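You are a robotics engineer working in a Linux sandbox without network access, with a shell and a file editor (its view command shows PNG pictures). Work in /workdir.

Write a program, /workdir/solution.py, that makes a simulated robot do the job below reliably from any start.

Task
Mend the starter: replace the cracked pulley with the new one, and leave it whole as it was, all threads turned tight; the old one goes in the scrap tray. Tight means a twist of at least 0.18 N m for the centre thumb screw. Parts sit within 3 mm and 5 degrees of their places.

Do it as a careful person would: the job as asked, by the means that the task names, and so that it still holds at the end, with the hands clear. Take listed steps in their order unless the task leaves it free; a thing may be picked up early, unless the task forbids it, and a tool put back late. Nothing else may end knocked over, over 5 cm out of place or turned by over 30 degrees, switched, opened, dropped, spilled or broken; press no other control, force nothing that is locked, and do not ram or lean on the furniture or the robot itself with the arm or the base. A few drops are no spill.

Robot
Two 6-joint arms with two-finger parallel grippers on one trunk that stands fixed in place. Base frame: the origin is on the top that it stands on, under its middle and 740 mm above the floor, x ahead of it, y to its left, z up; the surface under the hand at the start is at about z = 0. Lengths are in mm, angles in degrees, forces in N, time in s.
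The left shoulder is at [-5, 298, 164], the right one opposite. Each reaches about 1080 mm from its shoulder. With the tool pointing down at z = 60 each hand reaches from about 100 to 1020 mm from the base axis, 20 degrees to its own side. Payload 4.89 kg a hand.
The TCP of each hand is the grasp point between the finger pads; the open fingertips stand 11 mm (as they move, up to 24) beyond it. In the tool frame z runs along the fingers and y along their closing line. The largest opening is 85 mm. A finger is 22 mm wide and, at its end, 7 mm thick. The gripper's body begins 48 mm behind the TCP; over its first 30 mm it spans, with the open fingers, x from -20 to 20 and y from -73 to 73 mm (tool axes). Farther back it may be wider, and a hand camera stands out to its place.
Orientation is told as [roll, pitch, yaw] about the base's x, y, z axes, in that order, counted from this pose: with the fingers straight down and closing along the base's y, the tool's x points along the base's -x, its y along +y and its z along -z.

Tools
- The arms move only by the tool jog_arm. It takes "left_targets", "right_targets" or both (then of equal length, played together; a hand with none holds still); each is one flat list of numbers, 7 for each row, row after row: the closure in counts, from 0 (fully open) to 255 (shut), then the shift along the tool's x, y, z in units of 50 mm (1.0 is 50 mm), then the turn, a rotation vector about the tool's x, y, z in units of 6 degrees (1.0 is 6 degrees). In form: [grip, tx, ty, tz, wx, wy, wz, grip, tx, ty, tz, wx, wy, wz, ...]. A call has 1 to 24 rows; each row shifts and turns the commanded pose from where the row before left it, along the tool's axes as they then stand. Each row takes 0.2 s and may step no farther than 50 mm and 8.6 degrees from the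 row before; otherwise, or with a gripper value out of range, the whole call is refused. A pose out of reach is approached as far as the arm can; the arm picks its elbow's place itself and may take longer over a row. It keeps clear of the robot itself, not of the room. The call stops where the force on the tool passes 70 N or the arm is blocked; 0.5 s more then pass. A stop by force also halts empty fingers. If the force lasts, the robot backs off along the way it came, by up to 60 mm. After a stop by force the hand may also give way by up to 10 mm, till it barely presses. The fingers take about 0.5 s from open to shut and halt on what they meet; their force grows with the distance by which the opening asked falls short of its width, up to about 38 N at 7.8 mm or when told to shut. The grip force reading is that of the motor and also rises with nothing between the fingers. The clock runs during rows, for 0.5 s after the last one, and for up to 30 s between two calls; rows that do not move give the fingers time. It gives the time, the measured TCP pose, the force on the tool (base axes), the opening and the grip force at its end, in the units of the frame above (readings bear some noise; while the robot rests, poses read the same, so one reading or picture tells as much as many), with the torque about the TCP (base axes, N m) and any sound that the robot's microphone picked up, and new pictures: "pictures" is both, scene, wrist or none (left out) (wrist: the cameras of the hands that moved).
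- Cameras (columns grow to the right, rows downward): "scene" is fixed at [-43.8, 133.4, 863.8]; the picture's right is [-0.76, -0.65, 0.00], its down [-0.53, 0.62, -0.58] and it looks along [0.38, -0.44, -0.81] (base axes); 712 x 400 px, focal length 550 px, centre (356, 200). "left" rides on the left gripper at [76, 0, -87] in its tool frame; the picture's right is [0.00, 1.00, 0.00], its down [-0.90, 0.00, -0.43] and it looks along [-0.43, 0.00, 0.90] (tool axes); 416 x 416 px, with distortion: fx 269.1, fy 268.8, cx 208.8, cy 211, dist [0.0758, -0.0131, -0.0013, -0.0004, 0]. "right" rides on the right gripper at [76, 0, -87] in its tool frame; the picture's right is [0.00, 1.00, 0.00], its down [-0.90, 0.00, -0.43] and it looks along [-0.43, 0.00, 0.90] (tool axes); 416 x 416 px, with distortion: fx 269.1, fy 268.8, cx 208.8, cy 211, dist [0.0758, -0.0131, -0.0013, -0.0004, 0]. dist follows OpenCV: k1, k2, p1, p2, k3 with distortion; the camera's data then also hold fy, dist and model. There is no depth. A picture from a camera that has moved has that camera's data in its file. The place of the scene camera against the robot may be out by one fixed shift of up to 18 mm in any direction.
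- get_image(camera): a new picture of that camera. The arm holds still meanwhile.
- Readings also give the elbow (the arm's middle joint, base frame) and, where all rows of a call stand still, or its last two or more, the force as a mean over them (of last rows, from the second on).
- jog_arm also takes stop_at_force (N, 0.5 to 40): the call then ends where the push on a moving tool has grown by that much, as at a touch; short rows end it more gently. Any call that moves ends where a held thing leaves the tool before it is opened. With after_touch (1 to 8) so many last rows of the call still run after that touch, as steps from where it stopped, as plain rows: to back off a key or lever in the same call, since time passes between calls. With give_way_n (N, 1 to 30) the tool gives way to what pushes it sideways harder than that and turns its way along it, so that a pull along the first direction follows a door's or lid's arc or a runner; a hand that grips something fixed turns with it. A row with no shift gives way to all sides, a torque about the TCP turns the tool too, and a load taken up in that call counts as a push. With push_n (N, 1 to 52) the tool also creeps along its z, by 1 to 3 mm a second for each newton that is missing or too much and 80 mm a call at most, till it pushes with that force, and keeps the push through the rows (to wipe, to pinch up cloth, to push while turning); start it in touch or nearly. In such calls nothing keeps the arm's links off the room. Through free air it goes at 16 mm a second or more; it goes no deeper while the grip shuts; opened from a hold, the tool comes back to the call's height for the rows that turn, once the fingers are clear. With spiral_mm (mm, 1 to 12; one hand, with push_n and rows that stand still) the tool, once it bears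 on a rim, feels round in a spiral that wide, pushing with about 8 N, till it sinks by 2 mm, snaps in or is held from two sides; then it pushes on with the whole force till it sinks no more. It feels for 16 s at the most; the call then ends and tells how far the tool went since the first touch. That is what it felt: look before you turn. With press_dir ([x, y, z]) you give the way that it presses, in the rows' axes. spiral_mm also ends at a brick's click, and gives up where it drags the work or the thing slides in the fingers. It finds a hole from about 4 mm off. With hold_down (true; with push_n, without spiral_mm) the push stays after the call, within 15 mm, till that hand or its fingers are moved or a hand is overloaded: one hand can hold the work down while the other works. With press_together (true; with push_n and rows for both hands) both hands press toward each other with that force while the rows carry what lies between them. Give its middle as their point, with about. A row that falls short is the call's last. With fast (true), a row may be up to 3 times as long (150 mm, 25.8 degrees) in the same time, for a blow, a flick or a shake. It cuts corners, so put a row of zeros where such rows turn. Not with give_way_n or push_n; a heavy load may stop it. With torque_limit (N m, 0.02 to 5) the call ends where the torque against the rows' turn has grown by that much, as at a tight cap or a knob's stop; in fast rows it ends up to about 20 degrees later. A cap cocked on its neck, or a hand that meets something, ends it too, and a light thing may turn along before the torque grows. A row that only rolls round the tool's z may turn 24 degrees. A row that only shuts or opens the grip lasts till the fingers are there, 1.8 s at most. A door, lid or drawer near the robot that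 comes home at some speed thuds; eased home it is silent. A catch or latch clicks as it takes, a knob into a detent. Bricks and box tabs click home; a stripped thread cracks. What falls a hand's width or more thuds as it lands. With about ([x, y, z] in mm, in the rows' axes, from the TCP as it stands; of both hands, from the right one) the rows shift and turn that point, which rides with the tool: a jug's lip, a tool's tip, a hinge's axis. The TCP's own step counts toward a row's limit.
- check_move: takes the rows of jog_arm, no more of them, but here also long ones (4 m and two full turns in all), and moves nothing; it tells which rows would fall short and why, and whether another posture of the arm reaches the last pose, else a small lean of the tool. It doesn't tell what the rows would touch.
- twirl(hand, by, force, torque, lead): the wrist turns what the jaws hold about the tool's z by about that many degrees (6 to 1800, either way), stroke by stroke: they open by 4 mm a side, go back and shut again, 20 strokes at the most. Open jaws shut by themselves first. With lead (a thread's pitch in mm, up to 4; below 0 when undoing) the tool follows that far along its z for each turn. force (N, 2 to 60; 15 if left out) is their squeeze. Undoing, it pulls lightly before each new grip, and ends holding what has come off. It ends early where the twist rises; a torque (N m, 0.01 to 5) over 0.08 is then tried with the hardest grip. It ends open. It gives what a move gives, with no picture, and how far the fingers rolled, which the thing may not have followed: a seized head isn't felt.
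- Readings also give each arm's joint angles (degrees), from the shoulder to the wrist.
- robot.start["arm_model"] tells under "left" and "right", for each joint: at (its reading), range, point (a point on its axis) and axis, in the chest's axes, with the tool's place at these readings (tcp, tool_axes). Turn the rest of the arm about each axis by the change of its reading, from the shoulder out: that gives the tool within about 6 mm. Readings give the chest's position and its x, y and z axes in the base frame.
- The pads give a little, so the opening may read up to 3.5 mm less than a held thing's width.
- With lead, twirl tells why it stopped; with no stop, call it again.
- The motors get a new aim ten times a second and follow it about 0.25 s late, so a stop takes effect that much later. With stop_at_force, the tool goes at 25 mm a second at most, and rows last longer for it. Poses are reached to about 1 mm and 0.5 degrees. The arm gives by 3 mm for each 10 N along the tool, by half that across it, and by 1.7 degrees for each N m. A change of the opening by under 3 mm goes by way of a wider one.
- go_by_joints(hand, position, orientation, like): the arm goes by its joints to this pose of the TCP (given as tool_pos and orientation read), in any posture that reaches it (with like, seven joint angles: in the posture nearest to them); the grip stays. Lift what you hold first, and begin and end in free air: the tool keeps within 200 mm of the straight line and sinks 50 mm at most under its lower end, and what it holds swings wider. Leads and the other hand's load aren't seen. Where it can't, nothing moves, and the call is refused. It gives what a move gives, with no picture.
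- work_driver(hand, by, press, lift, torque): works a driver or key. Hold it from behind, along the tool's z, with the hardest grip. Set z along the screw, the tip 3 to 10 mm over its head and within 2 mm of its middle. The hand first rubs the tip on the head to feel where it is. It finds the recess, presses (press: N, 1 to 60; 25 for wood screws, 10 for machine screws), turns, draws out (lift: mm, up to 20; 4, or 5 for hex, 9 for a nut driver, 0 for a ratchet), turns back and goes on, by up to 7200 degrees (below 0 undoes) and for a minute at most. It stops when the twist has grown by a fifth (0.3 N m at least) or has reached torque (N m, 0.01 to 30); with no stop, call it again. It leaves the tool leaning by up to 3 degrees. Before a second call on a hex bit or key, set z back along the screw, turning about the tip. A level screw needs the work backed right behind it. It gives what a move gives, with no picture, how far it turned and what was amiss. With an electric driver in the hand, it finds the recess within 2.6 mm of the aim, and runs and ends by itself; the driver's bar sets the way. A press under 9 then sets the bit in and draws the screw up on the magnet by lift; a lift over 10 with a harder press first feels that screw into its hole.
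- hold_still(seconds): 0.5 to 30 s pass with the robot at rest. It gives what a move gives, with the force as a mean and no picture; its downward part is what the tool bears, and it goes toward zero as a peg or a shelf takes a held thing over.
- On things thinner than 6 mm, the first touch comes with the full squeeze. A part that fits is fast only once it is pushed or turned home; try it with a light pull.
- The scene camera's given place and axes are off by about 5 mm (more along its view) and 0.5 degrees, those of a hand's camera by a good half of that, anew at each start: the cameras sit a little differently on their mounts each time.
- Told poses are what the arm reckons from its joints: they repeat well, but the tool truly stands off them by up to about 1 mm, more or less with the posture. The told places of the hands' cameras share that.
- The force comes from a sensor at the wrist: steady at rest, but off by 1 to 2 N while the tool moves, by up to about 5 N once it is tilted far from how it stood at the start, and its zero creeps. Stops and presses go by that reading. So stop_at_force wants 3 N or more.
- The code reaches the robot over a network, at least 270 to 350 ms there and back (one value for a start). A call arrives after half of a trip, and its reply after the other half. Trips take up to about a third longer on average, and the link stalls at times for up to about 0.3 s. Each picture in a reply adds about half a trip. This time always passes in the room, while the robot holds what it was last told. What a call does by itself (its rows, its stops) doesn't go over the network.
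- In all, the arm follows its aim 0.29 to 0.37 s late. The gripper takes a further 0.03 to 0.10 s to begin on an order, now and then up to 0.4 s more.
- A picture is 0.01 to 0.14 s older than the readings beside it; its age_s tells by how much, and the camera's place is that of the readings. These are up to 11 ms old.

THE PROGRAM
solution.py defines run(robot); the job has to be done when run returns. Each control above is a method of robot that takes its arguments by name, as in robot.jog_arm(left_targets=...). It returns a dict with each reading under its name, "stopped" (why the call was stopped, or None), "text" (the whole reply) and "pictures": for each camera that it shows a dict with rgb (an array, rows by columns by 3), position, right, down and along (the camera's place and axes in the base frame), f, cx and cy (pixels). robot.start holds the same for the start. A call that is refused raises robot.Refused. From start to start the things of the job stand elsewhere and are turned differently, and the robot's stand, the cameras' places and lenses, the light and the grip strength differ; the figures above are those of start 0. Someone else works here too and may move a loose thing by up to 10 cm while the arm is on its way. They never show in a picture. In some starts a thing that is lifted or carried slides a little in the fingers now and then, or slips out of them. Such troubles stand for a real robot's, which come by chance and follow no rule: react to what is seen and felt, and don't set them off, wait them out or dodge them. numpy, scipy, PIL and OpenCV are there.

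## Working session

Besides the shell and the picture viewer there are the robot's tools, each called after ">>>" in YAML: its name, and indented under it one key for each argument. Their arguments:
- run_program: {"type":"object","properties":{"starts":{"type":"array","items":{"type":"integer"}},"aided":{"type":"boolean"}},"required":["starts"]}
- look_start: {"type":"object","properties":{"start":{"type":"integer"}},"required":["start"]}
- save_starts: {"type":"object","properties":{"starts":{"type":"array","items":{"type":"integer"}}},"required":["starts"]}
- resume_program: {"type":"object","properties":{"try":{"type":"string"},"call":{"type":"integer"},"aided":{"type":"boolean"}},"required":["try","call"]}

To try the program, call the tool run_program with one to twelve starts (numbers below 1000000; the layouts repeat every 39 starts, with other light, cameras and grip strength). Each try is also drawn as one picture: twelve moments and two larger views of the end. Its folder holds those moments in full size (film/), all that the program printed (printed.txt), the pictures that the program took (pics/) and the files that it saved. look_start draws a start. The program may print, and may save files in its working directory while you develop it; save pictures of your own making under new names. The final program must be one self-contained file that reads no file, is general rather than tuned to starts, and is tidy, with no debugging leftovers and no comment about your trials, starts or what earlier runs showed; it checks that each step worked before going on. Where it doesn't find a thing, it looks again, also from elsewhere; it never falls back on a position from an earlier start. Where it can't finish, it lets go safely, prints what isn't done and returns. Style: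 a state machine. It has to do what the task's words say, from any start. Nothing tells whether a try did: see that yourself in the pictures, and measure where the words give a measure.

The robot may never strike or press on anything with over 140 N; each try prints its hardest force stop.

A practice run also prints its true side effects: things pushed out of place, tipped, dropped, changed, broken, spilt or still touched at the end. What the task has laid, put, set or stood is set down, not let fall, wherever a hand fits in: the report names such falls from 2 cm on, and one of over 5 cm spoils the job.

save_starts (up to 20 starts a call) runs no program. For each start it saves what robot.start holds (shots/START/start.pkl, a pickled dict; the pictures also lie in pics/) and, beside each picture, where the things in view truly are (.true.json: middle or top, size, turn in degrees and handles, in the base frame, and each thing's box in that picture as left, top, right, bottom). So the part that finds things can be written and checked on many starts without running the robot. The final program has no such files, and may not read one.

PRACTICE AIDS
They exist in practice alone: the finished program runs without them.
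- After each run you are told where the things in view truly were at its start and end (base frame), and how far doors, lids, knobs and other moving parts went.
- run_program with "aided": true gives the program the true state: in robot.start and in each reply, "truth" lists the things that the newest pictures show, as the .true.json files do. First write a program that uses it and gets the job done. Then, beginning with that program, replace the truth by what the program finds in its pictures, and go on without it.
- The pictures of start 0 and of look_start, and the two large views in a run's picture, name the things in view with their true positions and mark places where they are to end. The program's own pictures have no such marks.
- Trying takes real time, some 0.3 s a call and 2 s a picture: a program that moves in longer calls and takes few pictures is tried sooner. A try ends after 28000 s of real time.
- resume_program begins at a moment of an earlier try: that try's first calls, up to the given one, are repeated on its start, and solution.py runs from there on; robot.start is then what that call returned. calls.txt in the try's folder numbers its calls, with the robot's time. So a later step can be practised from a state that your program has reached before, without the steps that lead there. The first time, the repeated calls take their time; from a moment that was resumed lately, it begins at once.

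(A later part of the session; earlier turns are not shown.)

```bash
cd /workdir && cat src/c_vision.py
```

```text
# ---------------------------------------------------------------- seeing

def fingertip_depth(width):
    """How far the fingertips stand beyond the TCP at an opening."""
    return float(np.interp(width, [0, 18, 26, 41, 55, 68, 85], [24.6, 24.8, 24.3, 22.9, 20.4, 17.2, 11.3]))


def bench_colour(rgb):
    """The middle colour of a picture's green pixels."""
    rgb = rgb.reshape(-1, 3).astype(float)
    green = rgb[(rgb[:, 1] > 1.015 * np.maximum(rgb[:, 0], rgb[:, 2])) & (rgb[:, 1] > 60)]
    green = green if len(green) > 2000 else rgb
    return np.median(green / (green[:, 1:2] + 1), axis=0) * np.median(green[:, 1])


def camera_frame(picture):
    frame = pose(picture['position'])
    u, _, vt = np.linalg.svd(np.array([picture['right'], picture['down'], picture['along']]).T)
    frame[:3, :3] = u @ vt
    return frame


class View:
    """A picture of a hand camera, with the hand as it stood.

    `mount` is the correction of the camera's told place, `held` the part in the fingers and its pose.
    """

    def __init__(self, picture, bench, mount, hand, width, held=None):
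        self.lens = (picture['f'], picture.get('fy', picture['f']), picture['cx'], picture['cy'])
        self.dist = picture.get('dist', np.zeros(5))
        self.image = ((picture['rgb'] + 3.0) / bench).astype(np.float32)
        self.told = camera_frame(picture)
        self.camera = nudged(self.told, mount)
        self.hand, self.width, self.held = hand, width, held
        self.behind_load = self.silhouette([] if held is None else [held])

    def project(self, points, camera=None):
        camera = self.camera if camera is None else camera
        local = (points - camera[:3, 3]) @ camera[:3, :3]
        depth = np.maximum(local[..., 2], 1.0)
        x, y = np.clip(local[..., 0] / depth, -1.5, 1.5), np.clip(local[..., 1] / depth, -1.5, 1.5)
        k1, k2, p1, p2, k3 = self.dist
        r2 = x * x + y * y
        gain = 1 + r2 * (k1 + r2 * (k2 + r2 * k3))
        fx, fy, cx, cy = self.lens
        return np.stack([fx * (x * gain + 2 * p1 * x * y + p2 * (r2 + 2 * x * x)) + cx,
                         fy * (y * gain + p1 * (r2 + 2 * y * y) + 2 * p2 * x * y) + cy], axis=-1)

    def sample(self, pixels, image=None):
        """The picture's values at an array (rows x columns x 2) of pixel positions."""
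        return cv2.remap(self.image if image is None else image, pixels.astype(np.float32), None,
                         cv2.INTER_LINEAR, borderMode=cv2.BORDER_REPLICATE)

    def sees(self, points, past_load=True):
        """Which points lie in the picture, hidden neither by the gripper nor by what it holds."""
        pixels = self.project(points)
        rows, columns = self.image.shape[:2]
        clear = ((pixels > 2) & (pixels < [columns - 3, rows - 3])).all(axis=-1)
        to_hand = np.linalg.inv(self.hand)
        eye, local = carried_by(to_hand, self.camera[:3, 3]), carried_by(to_hand, points)
        tip = -fingertip_depth(self.width) - 1.5
        for x in (-20, -12, 0, 12):
            share = (x - eye[0]) / np.maximum(local[..., 0] - eye[0], 1e-6)
            y, z = np.abs(eye[1] + share * (local[..., 1] - eye[1])), eye[2] + share * (local[..., 2] - eye[2])
            finger = (z > (tip if x > -20 else tip + 36)) & (y > self.width / 2 - 2.5) & (y < self.width / 2 + 11 + 0.8 * (z - tip - 8).clip(0))
            clear &= ~((share < 1) & (finger | (z > 36)))
        if past_load:
            column, row = np.moveaxis(pixels.clip(0, [columns - 1, rows - 1]).astype(int), -1, 0)
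            clear &= self.behind_load[row, column] == 0
        return clear

    def silhouette(self, placed):
        """A mask of the pixels that some parts, each at its pose, take up, with a margin."""
        mask = np.zeros(self.image.shape[:2], np.uint8)
        for part, frame in placed:
            for solid in part.solids:
                cv2.fillConvexPoly(mask, cv2.convexHull(self.project(carried_by(frame, solid.corners)).astype(np.int32)), 1)
        return cv2.dilate(mask, cv2.getStructuringElement(cv2.MORPH_ELLIPSE, (7, 7)))

    def hue(self, name):
        """A picture of how surely each pixel is of a colour class, from 0 to 1."""
        red, green, blue = np.moveaxis(np.log(cv2.GaussianBlur(self.image, (0, 0), 0.8)), -1, 0)
        u, v = red - green, blue - green
        warm, rosy, light = u - v, u + 0.5 * v, np.maximum(red, blue)
        margins = {
            'bench': lambda: [0.5 + (0.1 - np.hypot(u, v)) / 0.06, (green + 1.0) / 0.3],
            'blue': lambda: [(-warm - 0.2) / 0.3],
            'red': lambda: [(u + 0.3 * v - 0.6) / 0.3],
            'brown': lambda: [(warm - 0.25) / 0.2, (0.85 - u) / 0.2, (rosy - 0.12) / 0.08],
            'brass': lambda: [np.maximum((warm - 0.2) / 0.2, (green - 0.3) / 0.1), (0.2 - rosy) / 0.08],
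            'white': lambda: [(u + v - 0.06) / 0.1, (0.35 - np.abs(warm)) / 0.1, (green + 0.45) / 0.3],
            'steel': lambda: [(rosy - 0.04) / 0.08, (0.4 - np.abs(warm)) / 0.15, (light + 0.9) / 0.4],
            'black': lambda: [(rosy - 0.06) / 0.08, (0.45 - np.abs(warm)) / 0.15, (-0.45 - light) / 0.25],
            'dark': lambda: [(-0.45 - light) / 0.25],
        }
        return np.min(margins[name](), axis=0).clip(0, 1)

    def patches(self, name, others):
        """A colour class without thin fringes, its bleeding into the dark, wide areas, and what known parts account for."""
        hue = cv2.morphologyEx(self.hue(name), cv2.MORPH_OPEN, np.ones((5, 5)) if name == 'steel' else np.ones((3, 3)))
        if name == 'red':
            hue *= self.image[..., 0]
            hue /= cv2.dilate(hue, np.ones((7, 7))).clip(0.3)
        if name in ('red', 'black', 'steel'):
            _, areas, stats, _ = cv2.connectedComponentsWithStats((hue > 0.3).astype(np.uint8))
            wide = (areas > 0) & (stats[areas, cv2.CC_STAT_AREA] > (42 * self.lens[0] / (self.camera[2, 3] - 25)) ** 2)
            hue *= 1 - cv2.dilate(wide.astype(np.uint8), np.ones((5, 5)))
        return hue * (1 - self.silhouette([(part, frame) for part, frame in others if part.hue == name]))

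    def plan(self, name, grid, z):
        """A colour class laid out on a level grid of points, and where that grid is seen."""
        points = np.dstack([grid, np.full(grid.shape[:2], float(z))])
        seen = self.sees(points)
        return self.sample(self.project(points), self.hue(name)) * seen, seen

    def shows_colour(self, part, frame):
        """Whether a round part's colour is there in the picture, all round its axis."""
        height, radius, _ = part.patch
        ring = carried_by(frame, [radius * heading(angle) + [0, 0, height] for angle in range(0, 360, 15)])
        seen = self.sees(ring)
        return seen.sum() > 6 and self.sample(self.project(ring)[None], self.hue(part.hue))[0, seen].mean() > 0.6

    def showing(self, part, frame):
        """The rows of a part's edges that should show, were it at that pose."""
        points = carried_by(frame, part.edges[:, :3])
        toward = (self.camera[:3, 3] - points) @ frame[:3, :3]
        above, facing = toward[:, 2] > 0, (toward * part.edges[:, 3:6]).sum(axis=1) > 0
        shown = np.choose(part.edges[:, 9].astype(int), [above, ~above, facing == above, facing != above])
        in_hand = self.held is not None and self.held[0] is part and gap(self.held[1][:3, 3], frame[:3, 3]) < 25 \
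            and abs(self.held[1][2, 3] - frame[2, 3]) < 15
        return part.edges[shown & self.sees(points, not in_hand)]

    def edges_near(self, rows, frame, reach):
        """For each edge sample: the nearby pixel where the picture has such an edge, its normal, its strength."""
        points, normals = carried_by(frame, rows[:, :3]), rows[:, 3:6] @ frame[:3, :3].T
        pixels = self.project(points)
        along = self.project(points + 0.1 * np.cross(frame[:3, 2], normals)) - pixels
        across = along[:, ::-1] * [1, -1] / np.linalg.norm(along, axis=1, keepdims=True)
        across *= np.sign(((self.project(points + 0.1 * normals) - pixels) * across).sum(axis=1, keepdims=True))
        offsets = np.arange(-reach - 2, reach + 2.01, 0.25)
        profile = (self.sample(pixels[:, None] + offsets[:, None] * across[:, None]) * rows[:, None, 6:9]).sum(axis=2)
        slope = -4 * gaussian_filter1d(profile, 2.5, axis=1, order=1)
        slope = np.where(rows[:, 10:], np.abs(slope), slope)
        before, at, after = slope[:, 7:-9], slope[:, 8:-8], slope[:, 9:-7]
        peaks = at * (at >= before) * (at > after)
        best = (np.arange(len(rows)), (peaks * np.exp(-0.7 * (offsets[8:-8] / reach) ** 2)).argmax(axis=1))
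        curve = np.minimum(before[best] - 2 * at[best] + after[best], -1e-9)
        found = offsets[8:-8][best[1]] + 0.25 * np.clip(0.5 * (before[best] - after[best]) / curve, -1, 1)
        return pixels + found[:, None] * across, across, peaks[best]


@dataclass
class Fit:
    frame: np.ndarray
    quality: float      # the share of the showing edge samples that are met in the pictures
    cover: float = 1.0  # the share of all edge samples that show, in the best picture
    mount: np.ndarray = None


ON_A_SURFACE = (30, 30, 0.2, 0, 0, 30)
AT_ANY_HEIGHT = (30, 30, 5, 0, 0, 30)
EDGE_STRENGTH = 0.035


def refine(views, part, frame, freedom=ON_A_SURFACE, axes=None, mount_freedom=(0,) * 6, reaches=(4, 3, 2, 2), seeds=None):
    """Least-squares fit of a part's edges to pictures.

    `freedom` is how far each of the six coordinates may be off, in the frame `axes`; `mount_freedom` is the same for
    the camera.
    """
    axes = frame if axes is None else axes
    rest = np.linalg.inv(axes) @ frame
    spread = np.array([*freedom, *mount_freedom], float)
    spread[5] *= part.period > 0
    free = np.flatnonzero(spread)
    state = np.zeros(12)
    cameras = [view.camera for view in views]

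    def misses(values):
        at = nudged(axes, values[:6]) @ rest
        return np.concatenate([((view.project(carried_by(at, rows[:, :3]), nudged(camera, values[6:])) - pixels) * across).sum(axis=1)
                               for view, camera, rows, pixels, across, _ in matches])

    for reach in reaches:
        matches = []
        for view, camera, frame in zip(views, cameras, seeds or [nudged(axes, state[:6]) @ rest] * len(views)):
            view.camera = nudged(camera, state[6:])
            rows = view.showing(part, frame)
            if len(rows):
                matches.append((view, camera, rows, *view.edges_near(rows, frame, reach)))
            view.camera = camera
        seeds = None
        if not matches:
            return Fit(frame, 0.0, 0.0, state[6:])
        strength = np.concatenate([match[5] for match in matches])
        for _ in range(3):
            miss = misses(state)
            slopes = np.column_stack([(misses(state + 0.01 * np.eye(12)[i]) - miss) / 0.01 for i in free])
            weight = (strength / EDGE_STRENGTH - 0.5).clip(0, 1) / (1 + (miss / max(0.2 * reach, 1.5 * np.median(np.abs(miss)))) ** 2) / 0.5 ** 2
            normal = slopes.T @ (weight[:, None] * slopes) + np.diag(spread[free] ** -2)
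            state[free] -= np.linalg.solve(normal, slopes.T @ (weight * miss) + state[free] / spread[free] ** 2)
    met = (np.abs(misses(state)) < 0.9) & (strength > EDGE_STRENGTH)
    cover = max(len(match[2]) for match in matches) / len(part.edges)
    return Fit(nudged(axes, state[:6]) @ rest, float(met.mean()), cover, state[6:])


def search(view, part, frame, shift, turn, step, turn_step):
    """The pose near `frame` at which the part's edges have the most contrast, by trying all on a grid."""
    image = cv2.GaussianBlur(view.image, (0, 0), max(0.5, 0.4 * step * view.lens[0] / np.linalg.norm(view.camera[:3, 3] - frame[:3, 3])))
    offsets = np.arange(-round(shift / step), round(shift / step) + 1) * step
    shifts = np.array([(x, y, 0) for x in offsets for y in offsets])
    turns = np.arange(-round(turn / turn_step), round(turn / turn_step) + 1) * turn_step if part.period else [0]
    best, best_score = frame, -np.inf
    for angle in turns:
        turned = nudged(frame, [0, 0, 0, 0, 0, angle])
        rows = view.showing(part, turned)
        if len(rows) == 0:
            continue
        inside, outside = (view.sample(view.project(carried_by(turned, rows[:, :3] + side * rows[:, 3:6]) + shifts[:, None]), image)
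                           for side in (-max(step, 1.0), max(step, 1.0)))
        contrast = ((inside - outside) * rows[:, 6:9]).sum(axis=2)
        score = np.where(rows[:, 10], np.abs(contrast), contrast).clip(-0.1, 0.3).sum(axis=1) / (len(rows) + 5)
        if score.max() > best_score:
            best, best_score = pose(shifts[score.argmax()]) @ turned, score.max()
    return best


def level_grid(centre, half, step):
    offsets = np.arange(-half, half + step / 2, step)
    return np.dstack(np.meshgrid(centre[0] + offsets, centre[1] + offsets, indexing='ij'))


def candidates(view, part, centre, half, z):
    """Places within `half` of a centre where a patch of the part's colour and size lies, the likeliest first."""
    height, inner, outer = part.patch
    step = min(3.0, inner / 2)
    grid = level_grid(centre, half + outer, step)
    hue, seen = view.plan(part.hue, grid, z + height)
    distance = np.linalg.norm(level_grid((0, 0), step * math.ceil(outer / step + 1), step), axis=2)

    def ring_mean(radius, least):
        ring = (np.abs(distance - radius) < step).astype(np.float32)
        total, count = (cv2.filter2D(a.astype(np.float32), -1, ring, borderType=cv2.BORDER_CONSTANT) for a in (hue, seen))
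        return total / np.maximum(count, least * ring.sum())

    score = cv2.GaussianBlur(ring_mean(inner, 0.7) - ring_mean(outer, 0.3), (0, 0), 0.3 * (outer - inner) / step / 2)
    peaks = np.argwhere((score == cv2.dilate(score, np.ones((9, 9)))) & (score > 0.2))
    return [grid[i, j] for i, j in sorted(peaks, key=lambda ij: -score[ij[0], ij[1]])[:4]]


def match(view, part, frame, shift, turn, freedom=ON_A_SURFACE):
    """Fit a part that lies within a shift and a turn of a pose."""
    if shift > 3:
        frame = search(view, part, frame, shift, turn, 2.0, min(12.0, 180 / part.radius))
        turn = turn if part.period == 180 else min(turn, 12)
    return refine([view], part, search(view, part, frame, 2.4, turn, 0.8, min(6.0, 120 / part.radius)), freedom)


def discover(view, part, centre, half, z, freedom=ON_A_SURFACE):
    """All fits of a part that stands at height z within `half` of a centre, the best first."""
    fits = [match(view, part, pose([x, y, z]), 10, part.period / 2, freedom) for x, y in candidates(view, part, centre, half, z)]
    return sorted(fits, key=lambda fit: -fit.quality * min(1.0, fit.cover / 0.5))


def outline_contrast(view, hue, corners, offset):
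    """For each of many poses of a convex solid: how much more of a hue lies just inside its outline than just outside."""
    pixels = view.project(corners)
    ends = np.take_along_axis(pixels, (pixels @ np.transpose(circle(1))).argmax(axis=1)[..., None], axis=1)
    along = np.roll(ends, -1, axis=1) - ends
    length = np.linalg.norm(along, axis=2)
    out = along[..., ::-1] * [offset, -offset] / (length[..., None] + 1e-6)
    contrast = sum(view.sample(ends + share * along - out, hue) - view.sample(ends + share * along + out, hue) for share in (0.25, 0.75))
    return (contrast * length).sum(axis=1) / (2 * length.sum(axis=1))


def blobs(views, part, grid, allowed, others):
    """Points over the allowed cells of a grid where the pictures agree on a patch of the part's colour and size."""
    size = np.ptp(part.solids[0].corners[:, 1]) / 2
    points = np.vstack([np.dstack([grid, np.full(grid.shape[:2], z)]) for z in range(5, 70, 6)])
    votes, voters = np.zeros(points.shape[:2]), 1.5
    for view in views:
        hue = sum(view.patches(name, others) for name in {solid.hue for solid in part.solids if solid.hue})
        pixels = size * view.lens[0] / (1.1 * view.camera[2, 3] - 15)
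        spots = cv2.GaussianBlur(hue, (0, 0), 0.4 * pixels) - cv2.GaussianBlur(hue, (0, 0), 1.5 * pixels)
        seen = view.sees(points)
        votes, voters = votes + np.sqrt(view.sample(view.project(points), spots).clip(0)) * seen, voters + seen
    votes *= np.tile(allowed, (len(points) // len(grid), 1)) / voters
    found = []
    while len(found) < 10 and votes.max() > 0.12:
        found.append(points[np.unravel_index(votes.argmax(), votes.shape)])
        votes[np.linalg.norm(points[..., :2] - found[-1][:2], axis=2) < size + 20] = 0
    return found


def tumbled(views, part, near, others):
    """The fit of a part that may lie any way up near a point: many guesses climb toward the best match of its outlines.

    `others` are the known parts with their poses.
    """
    solids = [solid for solid in part.solids if solid.hue]
    size = np.ptp(solids[0].corners[:, 1]) / 2
    hues = [{solid.hue: view.patches(solid.hue, others) for solid in solids} for view in views]
    random = np.random.default_rng(0)
    places = near + random.normal(0, 7, (1, 2500, 3))
    turns = Rotation.random(2500, random_state=0).as_matrix()[None]
    for spread, keep in zip(np.geomspace(1, 0.05, 40), np.geomspace(200, 10, 40).astype(int)):
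        sunk = (turns[..., 2, :] @ (part.corners - part.middle).T).min(axis=2) + places[..., 2] + 1.5
        scores = 0.01 * turns[..., 2, 2] + sunk.clip(None, 0) / 20
        for solid in solids:
            corners = ((solid.corners - part.middle) @ np.swapaxes(turns, 2, 3) + places[:, :, None]).reshape(scores.size, -1, 3)
            for view, hue in zip(views, hues):
                offset = max(1.0, 0.45 * size * spread) * view.lens[0] / np.linalg.norm(view.camera[:3, 3] - near)
                blurred = cv2.GaussianBlur(hue[solid.hue], (0, 0), 0.5 * offset)
                scores += outline_contrast(view, blurred, corners, offset).reshape(scores.shape) / len(views)
        best = np.argsort(-scores.max(axis=0))[:keep]
        best = (scores.argmax(axis=0)[best], best)
        steps = random.normal(size=(12, keep, 6)) * random.uniform(0, spread, (12, keep, 2)).repeat(3, axis=2) * ([0.5 * size] * 3 + [0.6] * 3)
        steps[0] = 0
        places = places[best] + steps[..., :3]
        turns = Rotation.from_rotvec(steps[..., 3:].reshape(-1, 3)).as_matrix().reshape(12, keep, 3, 3) @ turns[best]
    frame = pose(places[0, 0])
    frame[:3, :3] = turns[0, 0]
    return Fit(nudged(settled(frame, part.rests), [*-part.middle, 0, 0, 0]), scores.max())


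def pawl_at_rest(views, frame):
    """A pawl's outline tells little more than which way it is long, so its edges are tried in each way that it can rest."""
    along = direction_of(frame[:3, :3] @ heading(PAWL_SLANT))
    fits = []
    for (roll, turn), end in product(PAWL_RESTS, (0, 180)):
        axes = pose(carried_by(frame, PAWL.middle), along + end)
        guess = nudged(nudged(axes, [0, 0, 0, roll, 0, 0]) @ pose(yaw=turn), [*-PAWL.middle, 0, 0, 0])
        fits.append(refine(views, LOOSE_PAWL, guess, (3, 3, 3, 0, 0, 15), axes, reaches=(5, 4, 3, 2, 2)))
    best = max(fits, key=lambda fit: fit.quality)
    return best.frame if best.quality > 0.36 else frame


def settled(frame, tilts):
    """A frame brought to one of some tilts, if it is near one."""
    change = min((tilt - tilt_of(frame) for tilt in tilts), key=abs)
    hinge = np.cross(frame[2, :3], (0, 0, 1))
    return nudged(frame, [0, 0, 0, *(change * hinge / (np.linalg.norm(hinge) + 1e-9))]) if abs(change) < 9 else frame
```

```bash
cd /workdir && cat src/d_arm.py src/e_room.py
```

```text
# ---------------------------------------------------------------- the arms

# The hand's frame is at the TCP, with z up while the fingers point down and the camera toward -x.
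# A stance is that frame as [x, y, z, lean about x, lean about y, yaw], the yaw counted through whole turns.
TOOL_AXES = np.diag([-1.0, 1.0, -1.0])
FULL_OPENING = 85.2
WRIST_RANGE = 166.0
WRIST_OFFSET = 134.0    # of the wrist from the upright plane in which the arm bends
WRIST_HEIGHT = 242.0    # of the wrist over the TCP
WRIST_LINK = 100.0      # from the forearm to the wrist
GIVE = 0.3              # mm for each newton along the tool
HAND_OUTLINE = ((40, 0, 60), (0, 63, 40), (0, -63, 40), (-88, 0, 87))


def stance(position, yaw):
    return np.array([*position, 0, 0, yaw], float)


def frame_of(st):
    return nudged(pose(st[:3], st[5]), [0, 0, 0, st[3], st[4], 0])


def stance_of(frame, near_yaw):
    yaw = near_yaw + wrapped(yaw_of(frame) - near_yaw)
    lean = np.degrees(Rotation.from_matrix(pose(yaw=yaw)[:3, :3].T @ frame[:3, :3]).as_rotvec())
    return np.array([*frame[:3, 3], lean[0], lean[1], yaw])


def raised(st, height):
    return st + [0, 0, height, 0, 0, 0]


def turned(st, angle):
    return st + [0, 0, 0, 0, 0, angle]


class Arm:
    """One arm with its gripper and camera.  Rows are relative, so it keeps track of the commanded stance, `aim`."""

    def __init__(self, robot, side):
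        self.robot, self.side = robot, side
        model = robot.start['arm_model'][side]
        self.base = np.array(model['point'][0]) + robot.start['chest position']
        self.wrist_sense = math.copysign(1, model['axis'][-1][2])
        self.read(robot.start)
        self.aim, self.landings, self.waiting = self.at.copy(), 1, []
        self.opening, self.load, self.grip = FULL_OPENING, None, None
        self.bench, self.mount, self.calibrated = None, np.zeros(6), False
        self.camera_to_hand, self.looks = np.linalg.inv(camera_frame(robot.start['pictures'][side])) @ self.frame, 0

    def read(self, reply):
        self.frame = pose(reply[f'{self.side}_tool_pos'])
        self.frame[:3, :3] = Rotation.from_euler('xyz', reply[f'{self.side}_orientation'], degrees=True).as_matrix()
        wrist = reply[f'{self.side}_joint angles'][-1]
        self.at = stance_of(self.frame, self.wrist_sense * wrist + self.bearing(self.frame[:3, 3]))
        self.force = np.array(reply[f'{self.side}_contact_force'], float)
        self.twist = float(reply[f'{self.side}_moment'][2])
        self.width = float(reply[f'{self.side}_width'])

    def bearing(self, point):
        return direction_of(point[:2] - self.base[:2])

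    def swing_at(self, st):
        """The direction of the plane in which the arm bends at a stance, and where its wrist is then."""
        wrist = carried_by(frame_of(st), (0, 0, WRIST_HEIGHT))
        return self.bearing(wrist) + self.wrist_sense * math.degrees(math.asin(min(1.0, WRIST_OFFSET / gap(wrist, self.base)))), wrist

    def wrist_at(self, st):
        """About what the last joint would read at a stance."""
        return self.wrist_sense * (st[5] - self.swing_at(st)[0])

    def may_stand(self, st, other):
        """A rough and lenient test of a stance against the arm's reach, the bench and the other arm's foot."""
        swing, wrist = self.swing_at(st)
        radius = gap(wrist, self.base)
        link = np.cross(heading(swing + 90), wrist - st[:3])
        return (radius > 230 and math.hypot(math.sqrt(radius ** 2 - WRIST_OFFSET ** 2) - WRIST_LINK, wrist[2] - self.base[2]) < 818
                and abs(swing) < 170 and abs(st[5] - swing) < 175 and wrist[2] - WRIST_LINK * link[2] / np.linalg.norm(link) > 120
                and all(gap(point, other.base) > 92 for point in carried_by(frame_of(st), HAND_OUTLINE)))

    def ways(self, frame):
        """The stances that give a frame, within the wrist's range."""
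        nearest = stance_of(frame, self.at[5])
        return [st for st in (turned(nearest, a) for a in (-360, 0, 360)) if abs(self.wrist_at(st)) < WRIST_RANGE]

    def row(self, shift=(0, 0, 0), turn=(0, 0, 0)):
        return [round(255 * (1 - self.opening / FULL_OPENING)), *(TOOL_AXES @ shift / 50), *(TOOL_AXES @ turn / 6)]

    def rows(self, path, step, turn_step):
        """The rows that lead from the aim through a list of stances, leg by leg."""
        legs = []
        for here, there in zip([self.aim, *path], path):
            count = math.ceil(max(np.linalg.norm((there - here)[:3]) / step, np.linalg.norm((there - here)[3:]) / turn_step))
            frames = [frame_of(here + (there - here) * i / max(count, 1)) for i in range(count + 1)]
            legs.append([self.row(*np.split(change_between(a, b), 2)) for a, b in zip(frames, frames[1:])])
        return legs

    def reaches(self, path):
        """How many stances of a path the arm would get through.  It is checked as finely as the 24 rows of a call allow."""
        for stride, step in product((1, 2, 4, 8), 40 * 1.3 ** np.arange(9)):
            legs = self.rows(path[(len(path) - 1) % stride::stride], step, min(step / 3, 100))
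            if sum(map(len, legs)) <= 24:
                break
        flat = [float(value) for leg in legs for row in leg for value in row]
        if not flat:
            return len(path)
        try:
            short = re.search(r'fall short: row (\d+)', self.robot.check_move(**{f'{self.side}_targets': flat})['text'])
        except self.robot.Refused:
            return 0
        missed = np.count_nonzero(np.cumsum([len(leg) for leg in legs]) >= int(short[1])) if short else 0
        return max(0, len(path) - stride * missed)

    def play(self, rows, end, later=False, **options):
        """Send rows that end at a stance, or keep them for the next call.  Returns whether they ran to their end."""
        self.waiting += rows
        self.aim = end.copy()
        whole, start = True, self.at
        while self.waiting and not later:
            rows, self.waiting = self.waiting[:24], self.waiting[24:]
            try:
                reply = self.robot.jog_arm(**{f'{self.side}_targets': [float(value) for row in rows for value in row]},
                                           pictures='none', **options)
            except self.robot.Refused as refusal:
                self.waiting, self.aim = [], self.at.copy()
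                raise Trouble(f'a move was refused: {refusal}') from None
            self.read(reply)
            if reply['stopped'] or 'out of reach' in reply['text']:
                whole, self.waiting, self.aim, self.landings = False, [], self.at.copy(), 1
            if self.load is not None and ('left the tool' in reply['text'] or self.width < self.grip.squeeze + 1):
                self.lose_load(start)
        return whole

    def lose_load(self, start):
        """The load has left the fingers, some way back on the way from a stance."""
        thing, self.load, self.waiting, self.aim = self.load, None, [], self.at.copy()
        thing.put(pose((start - self.at)[:3] * min(0.5, 100 / (gap(start, self.at) + 1))) @ thing.frame)
        thing.fallen = True
        raise Trouble(f'the {thing.part.name} slipped out of the fingers')

    def move(self, *path, step=48.0, later=False, **options):
        """Go through stances.  Each free landing also tells a little about where the aim truly is."""
        force = self.force
        whole = self.play(sum(self.rows(path, step, 8.4), []) + [self.row()] * (not later), path[-1], later, **options)
        if whole and not later and np.linalg.norm(self.force - force) < 2:
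            self.landings += 1
            self.aim += (self.at - self.aim) / min(self.landings, 4)
        return whole

    def follow(self, path):
        """Go along a route without cutting the corners after its first rise and before its last descent."""
        for stretch in (path[:1], path[1:-1]):
            self.move(*stretch, later=True)
            self.waiting.append(self.row())
        return self.move(path[-1])

    def roll(self, angle, row_angle=23.0, before=0, after=0, **options):
        """Turn about the tool's own axis, with rows at rest before and after."""
        count = math.ceil(abs(angle) / row_angle)
        rows = [self.row()] * before + [self.row(turn=(0, 0, angle / max(count, 1)))] * count + [self.row()] * after
        whole = self.play(rows, stance_of(nudged(frame_of(self.aim), [0, 0, 0, 0, 0, angle]), self.aim[5] + angle), **options)
        if 'push_n' in options:
            self.aim[2] = self.at[2] - GIVE * options['push_n']
        return whole

    def rest(self):
        """Stand still for steady readings."""
        self.play([self.row()] * 3, self.aim)

    def ease(self):
        """Stop pushing, with the next call."""
        self.move(raised(self.aim, max(0.0, self.at[2] - 0.3 - self.aim[2])), later=True)

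    def open_to(self, opening, later=False):
        self.opening = opening
        self.play([self.row()], self.aim, later)

    def look(self):
        picture = self.robot.get_image(camera=self.side)['pictures'][self.side]
        told, self.looks = camera_frame(picture), self.looks + 1
        self.camera_to_hand = nudged(self.camera_to_hand, change_between(told @ self.camera_to_hand, self.frame) / self.looks)
        self.frame = told @ self.camera_to_hand
        self.at = stance_of(self.frame, self.at[5])
        if self.bench is None:
            self.bench = bench_colour(picture['rgb'])
        held = None if self.load is None else (self.load.part, self.load.frame)
        return View(picture, self.bench, self.mount, self.frame, self.width, held)


# ---------------------------------------------------------------- the workplace

class Thing:
    """A part and where it is: in the base frame, or against the thing or hand that bears it."""

    def __init__(self, part, offset=None, base=None):
        self.part, self.offset, self.base = part, offset, base
        self.fallen = False     # it may lie anywhere and any way up

    @property
    def frame(self):
        return self.offset if self.base is None else self.base.frame @ self.offset

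    @property
    def position(self):
        return self.frame[:3, 3]

    @property
    def middle(self):
        return carried_by(self.frame, self.part.middle)

    @property
    def corners(self):
        return carried_by(self.frame, self.part.corners)

    @property
    def in_doubt(self):
        return self.fallen or isinstance(self.base, Thing) and self.base.in_doubt

    @property
    def in_hand(self):
        return isinstance(self.base, Arm) or isinstance(self.base, Thing) and self.base.in_hand

    def put(self, frame, base=None):
        self.offset, self.base = frame if base is None else np.linalg.inv(base.frame) @ frame, base

    def distance(self, points):
        """About how far the nearest of some points is from the thing; below 0 if it is inside."""
        local = carried_by(np.linalg.inv(self.frame), points)
        return min(solid.distance(local).min() for solid in self.part.solids)


@dataclass
class Seat:
    """Where a thing is to go."""
    base: Thing         # None for the bare bench
    offset: np.ndarray
    period: float       # the turn after which it fits again; 0 if any way round will do
    entry: float = 0.0  # how far above its seat it may first touch
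    play: float = 2.5   # how far from it it may end
    bears: bool = True  # whether the thing is known by the base's pose from then on

    @property
    def frame(self):
        return self.offset if self.base is None else self.base.frame @ self.offset

    def turns(self):
        return np.arange(0, 360, self.period or 15)

    def holds(self, thing):
        if thing.in_hand or thing.in_doubt:
            return False
        change = change_between(self.frame, thing.frame)
        return np.linalg.norm(change[:3]) < self.play and (not self.period or abs(wrapped(change[5], self.period)) < 3.5)


def distances(mask):
    """For each cell of a map, how far it is to the nearest one outside a mask."""
    return cv2.distanceTransform(mask.astype(np.uint8), cv2.DIST_L2, 5) * Room.CELL


class Room:
    """A map of where the bench is bare and of how high anything unknown may stand on it."""
    CELL, TALL = 5.0, 285.0

    def __init__(self):
        self.grid = level_grid((250, -250), 600, self.CELL)
        self.bare = np.zeros(self.grid.shape[:2], bool)
        self.height = np.full(self.grid.shape[:2], self.TALL, np.float32)

    def cell(self, points):
        index = np.round((np.asarray(points)[..., :2] - self.grid[0, 0]) / self.CELL).astype(int).clip(0, len(self.grid) - 1)
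        return index[..., 0], index[..., 1]

    def within(self, centre, radius):
        return np.linalg.norm(self.grid - centre[:2], axis=2) < radius

    def under(self, thing, margin=0.0):
        return self.within(thing.middle, np.linalg.norm((thing.corners - thing.middle)[:, :2], axis=1).max() + margin)

    def add(self, view, things):
        """A line of sight that ends on the bench, the mat or a known thing runs through free air."""
        self.bare |= view.plan('bench', self.grid, 0)[0] > 0.5
        blocked = ((view.hue('bench') < 0.3) & (view.hue('dark') < 0.3)).astype(np.uint8)
        for thing in things:
            if thing.position[2] == 0:
                self.bare |= self.under(thing, 10)
            rim = np.array([(thing.part.radius + 8) * heading(a) + [0, 0, z] for a in range(0, 360, 20) for z in (0, thing.part.corners[:, 2].max())])
            cv2.fillConvexPoly(blocked, cv2.convexHull(view.project(rim + thing.position).astype(np.int32)), 0)
        for operation, size in ((cv2.MORPH_OPEN, 4), (cv2.MORPH_CLOSE, 21), (cv2.MORPH_OPEN, 21)):
            blocked = cv2.morphologyEx(blocked, operation, cv2.getStructuringElement(cv2.MORPH_ELLIPSE, (size, size)))
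        for z in np.arange(0, self.TALL, 25):
            points = np.dstack([self.grid, np.full(self.height.shape, z)])
            free = view.sees(points) & (view.sample(view.project(points), blocked) == 0)
            self.height[free] = np.minimum(self.height[free], z)

    def heights(self, things=()):
        """The height map with known things on it, all grown by a margin."""
        heights = self.height.copy()
        for thing in things:
            near = self.under(thing)
            heights[near] = np.maximum(heights[near], thing.corners[:, 2].max())
        return cv2.dilate(heights, cv2.getStructuringElement(cv2.MORPH_ELLIPSE, (5, 5)))

    def lowest(self, heights, arm, stances):
        """For each stance, the least TCP height at which the hand and its load clear the map."""
        finger, tip = arm.width / 2 + 8, -fingertip_depth(arm.width)
        outline = [(x, s * y, z) for s in (1, -1) for x, y, z in
                   ((11, finger, tip), (-11, finger, tip), (20, 73, 35), (-20, 73, 35), (-100, 22, 62), (55, 25, 125), (55, 50, 260))]
        if arm.load is not None:
            outline += [*carried_by(arm.load.offset, arm.load.part.corners[::2])]
        points = np.array([carried_by(frame_of(st * [1, 1, 0, 1, 1, 1]), outline) for st in stances])
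        return (heights[self.cell(points)] - points[..., 2]).max(axis=1)
```

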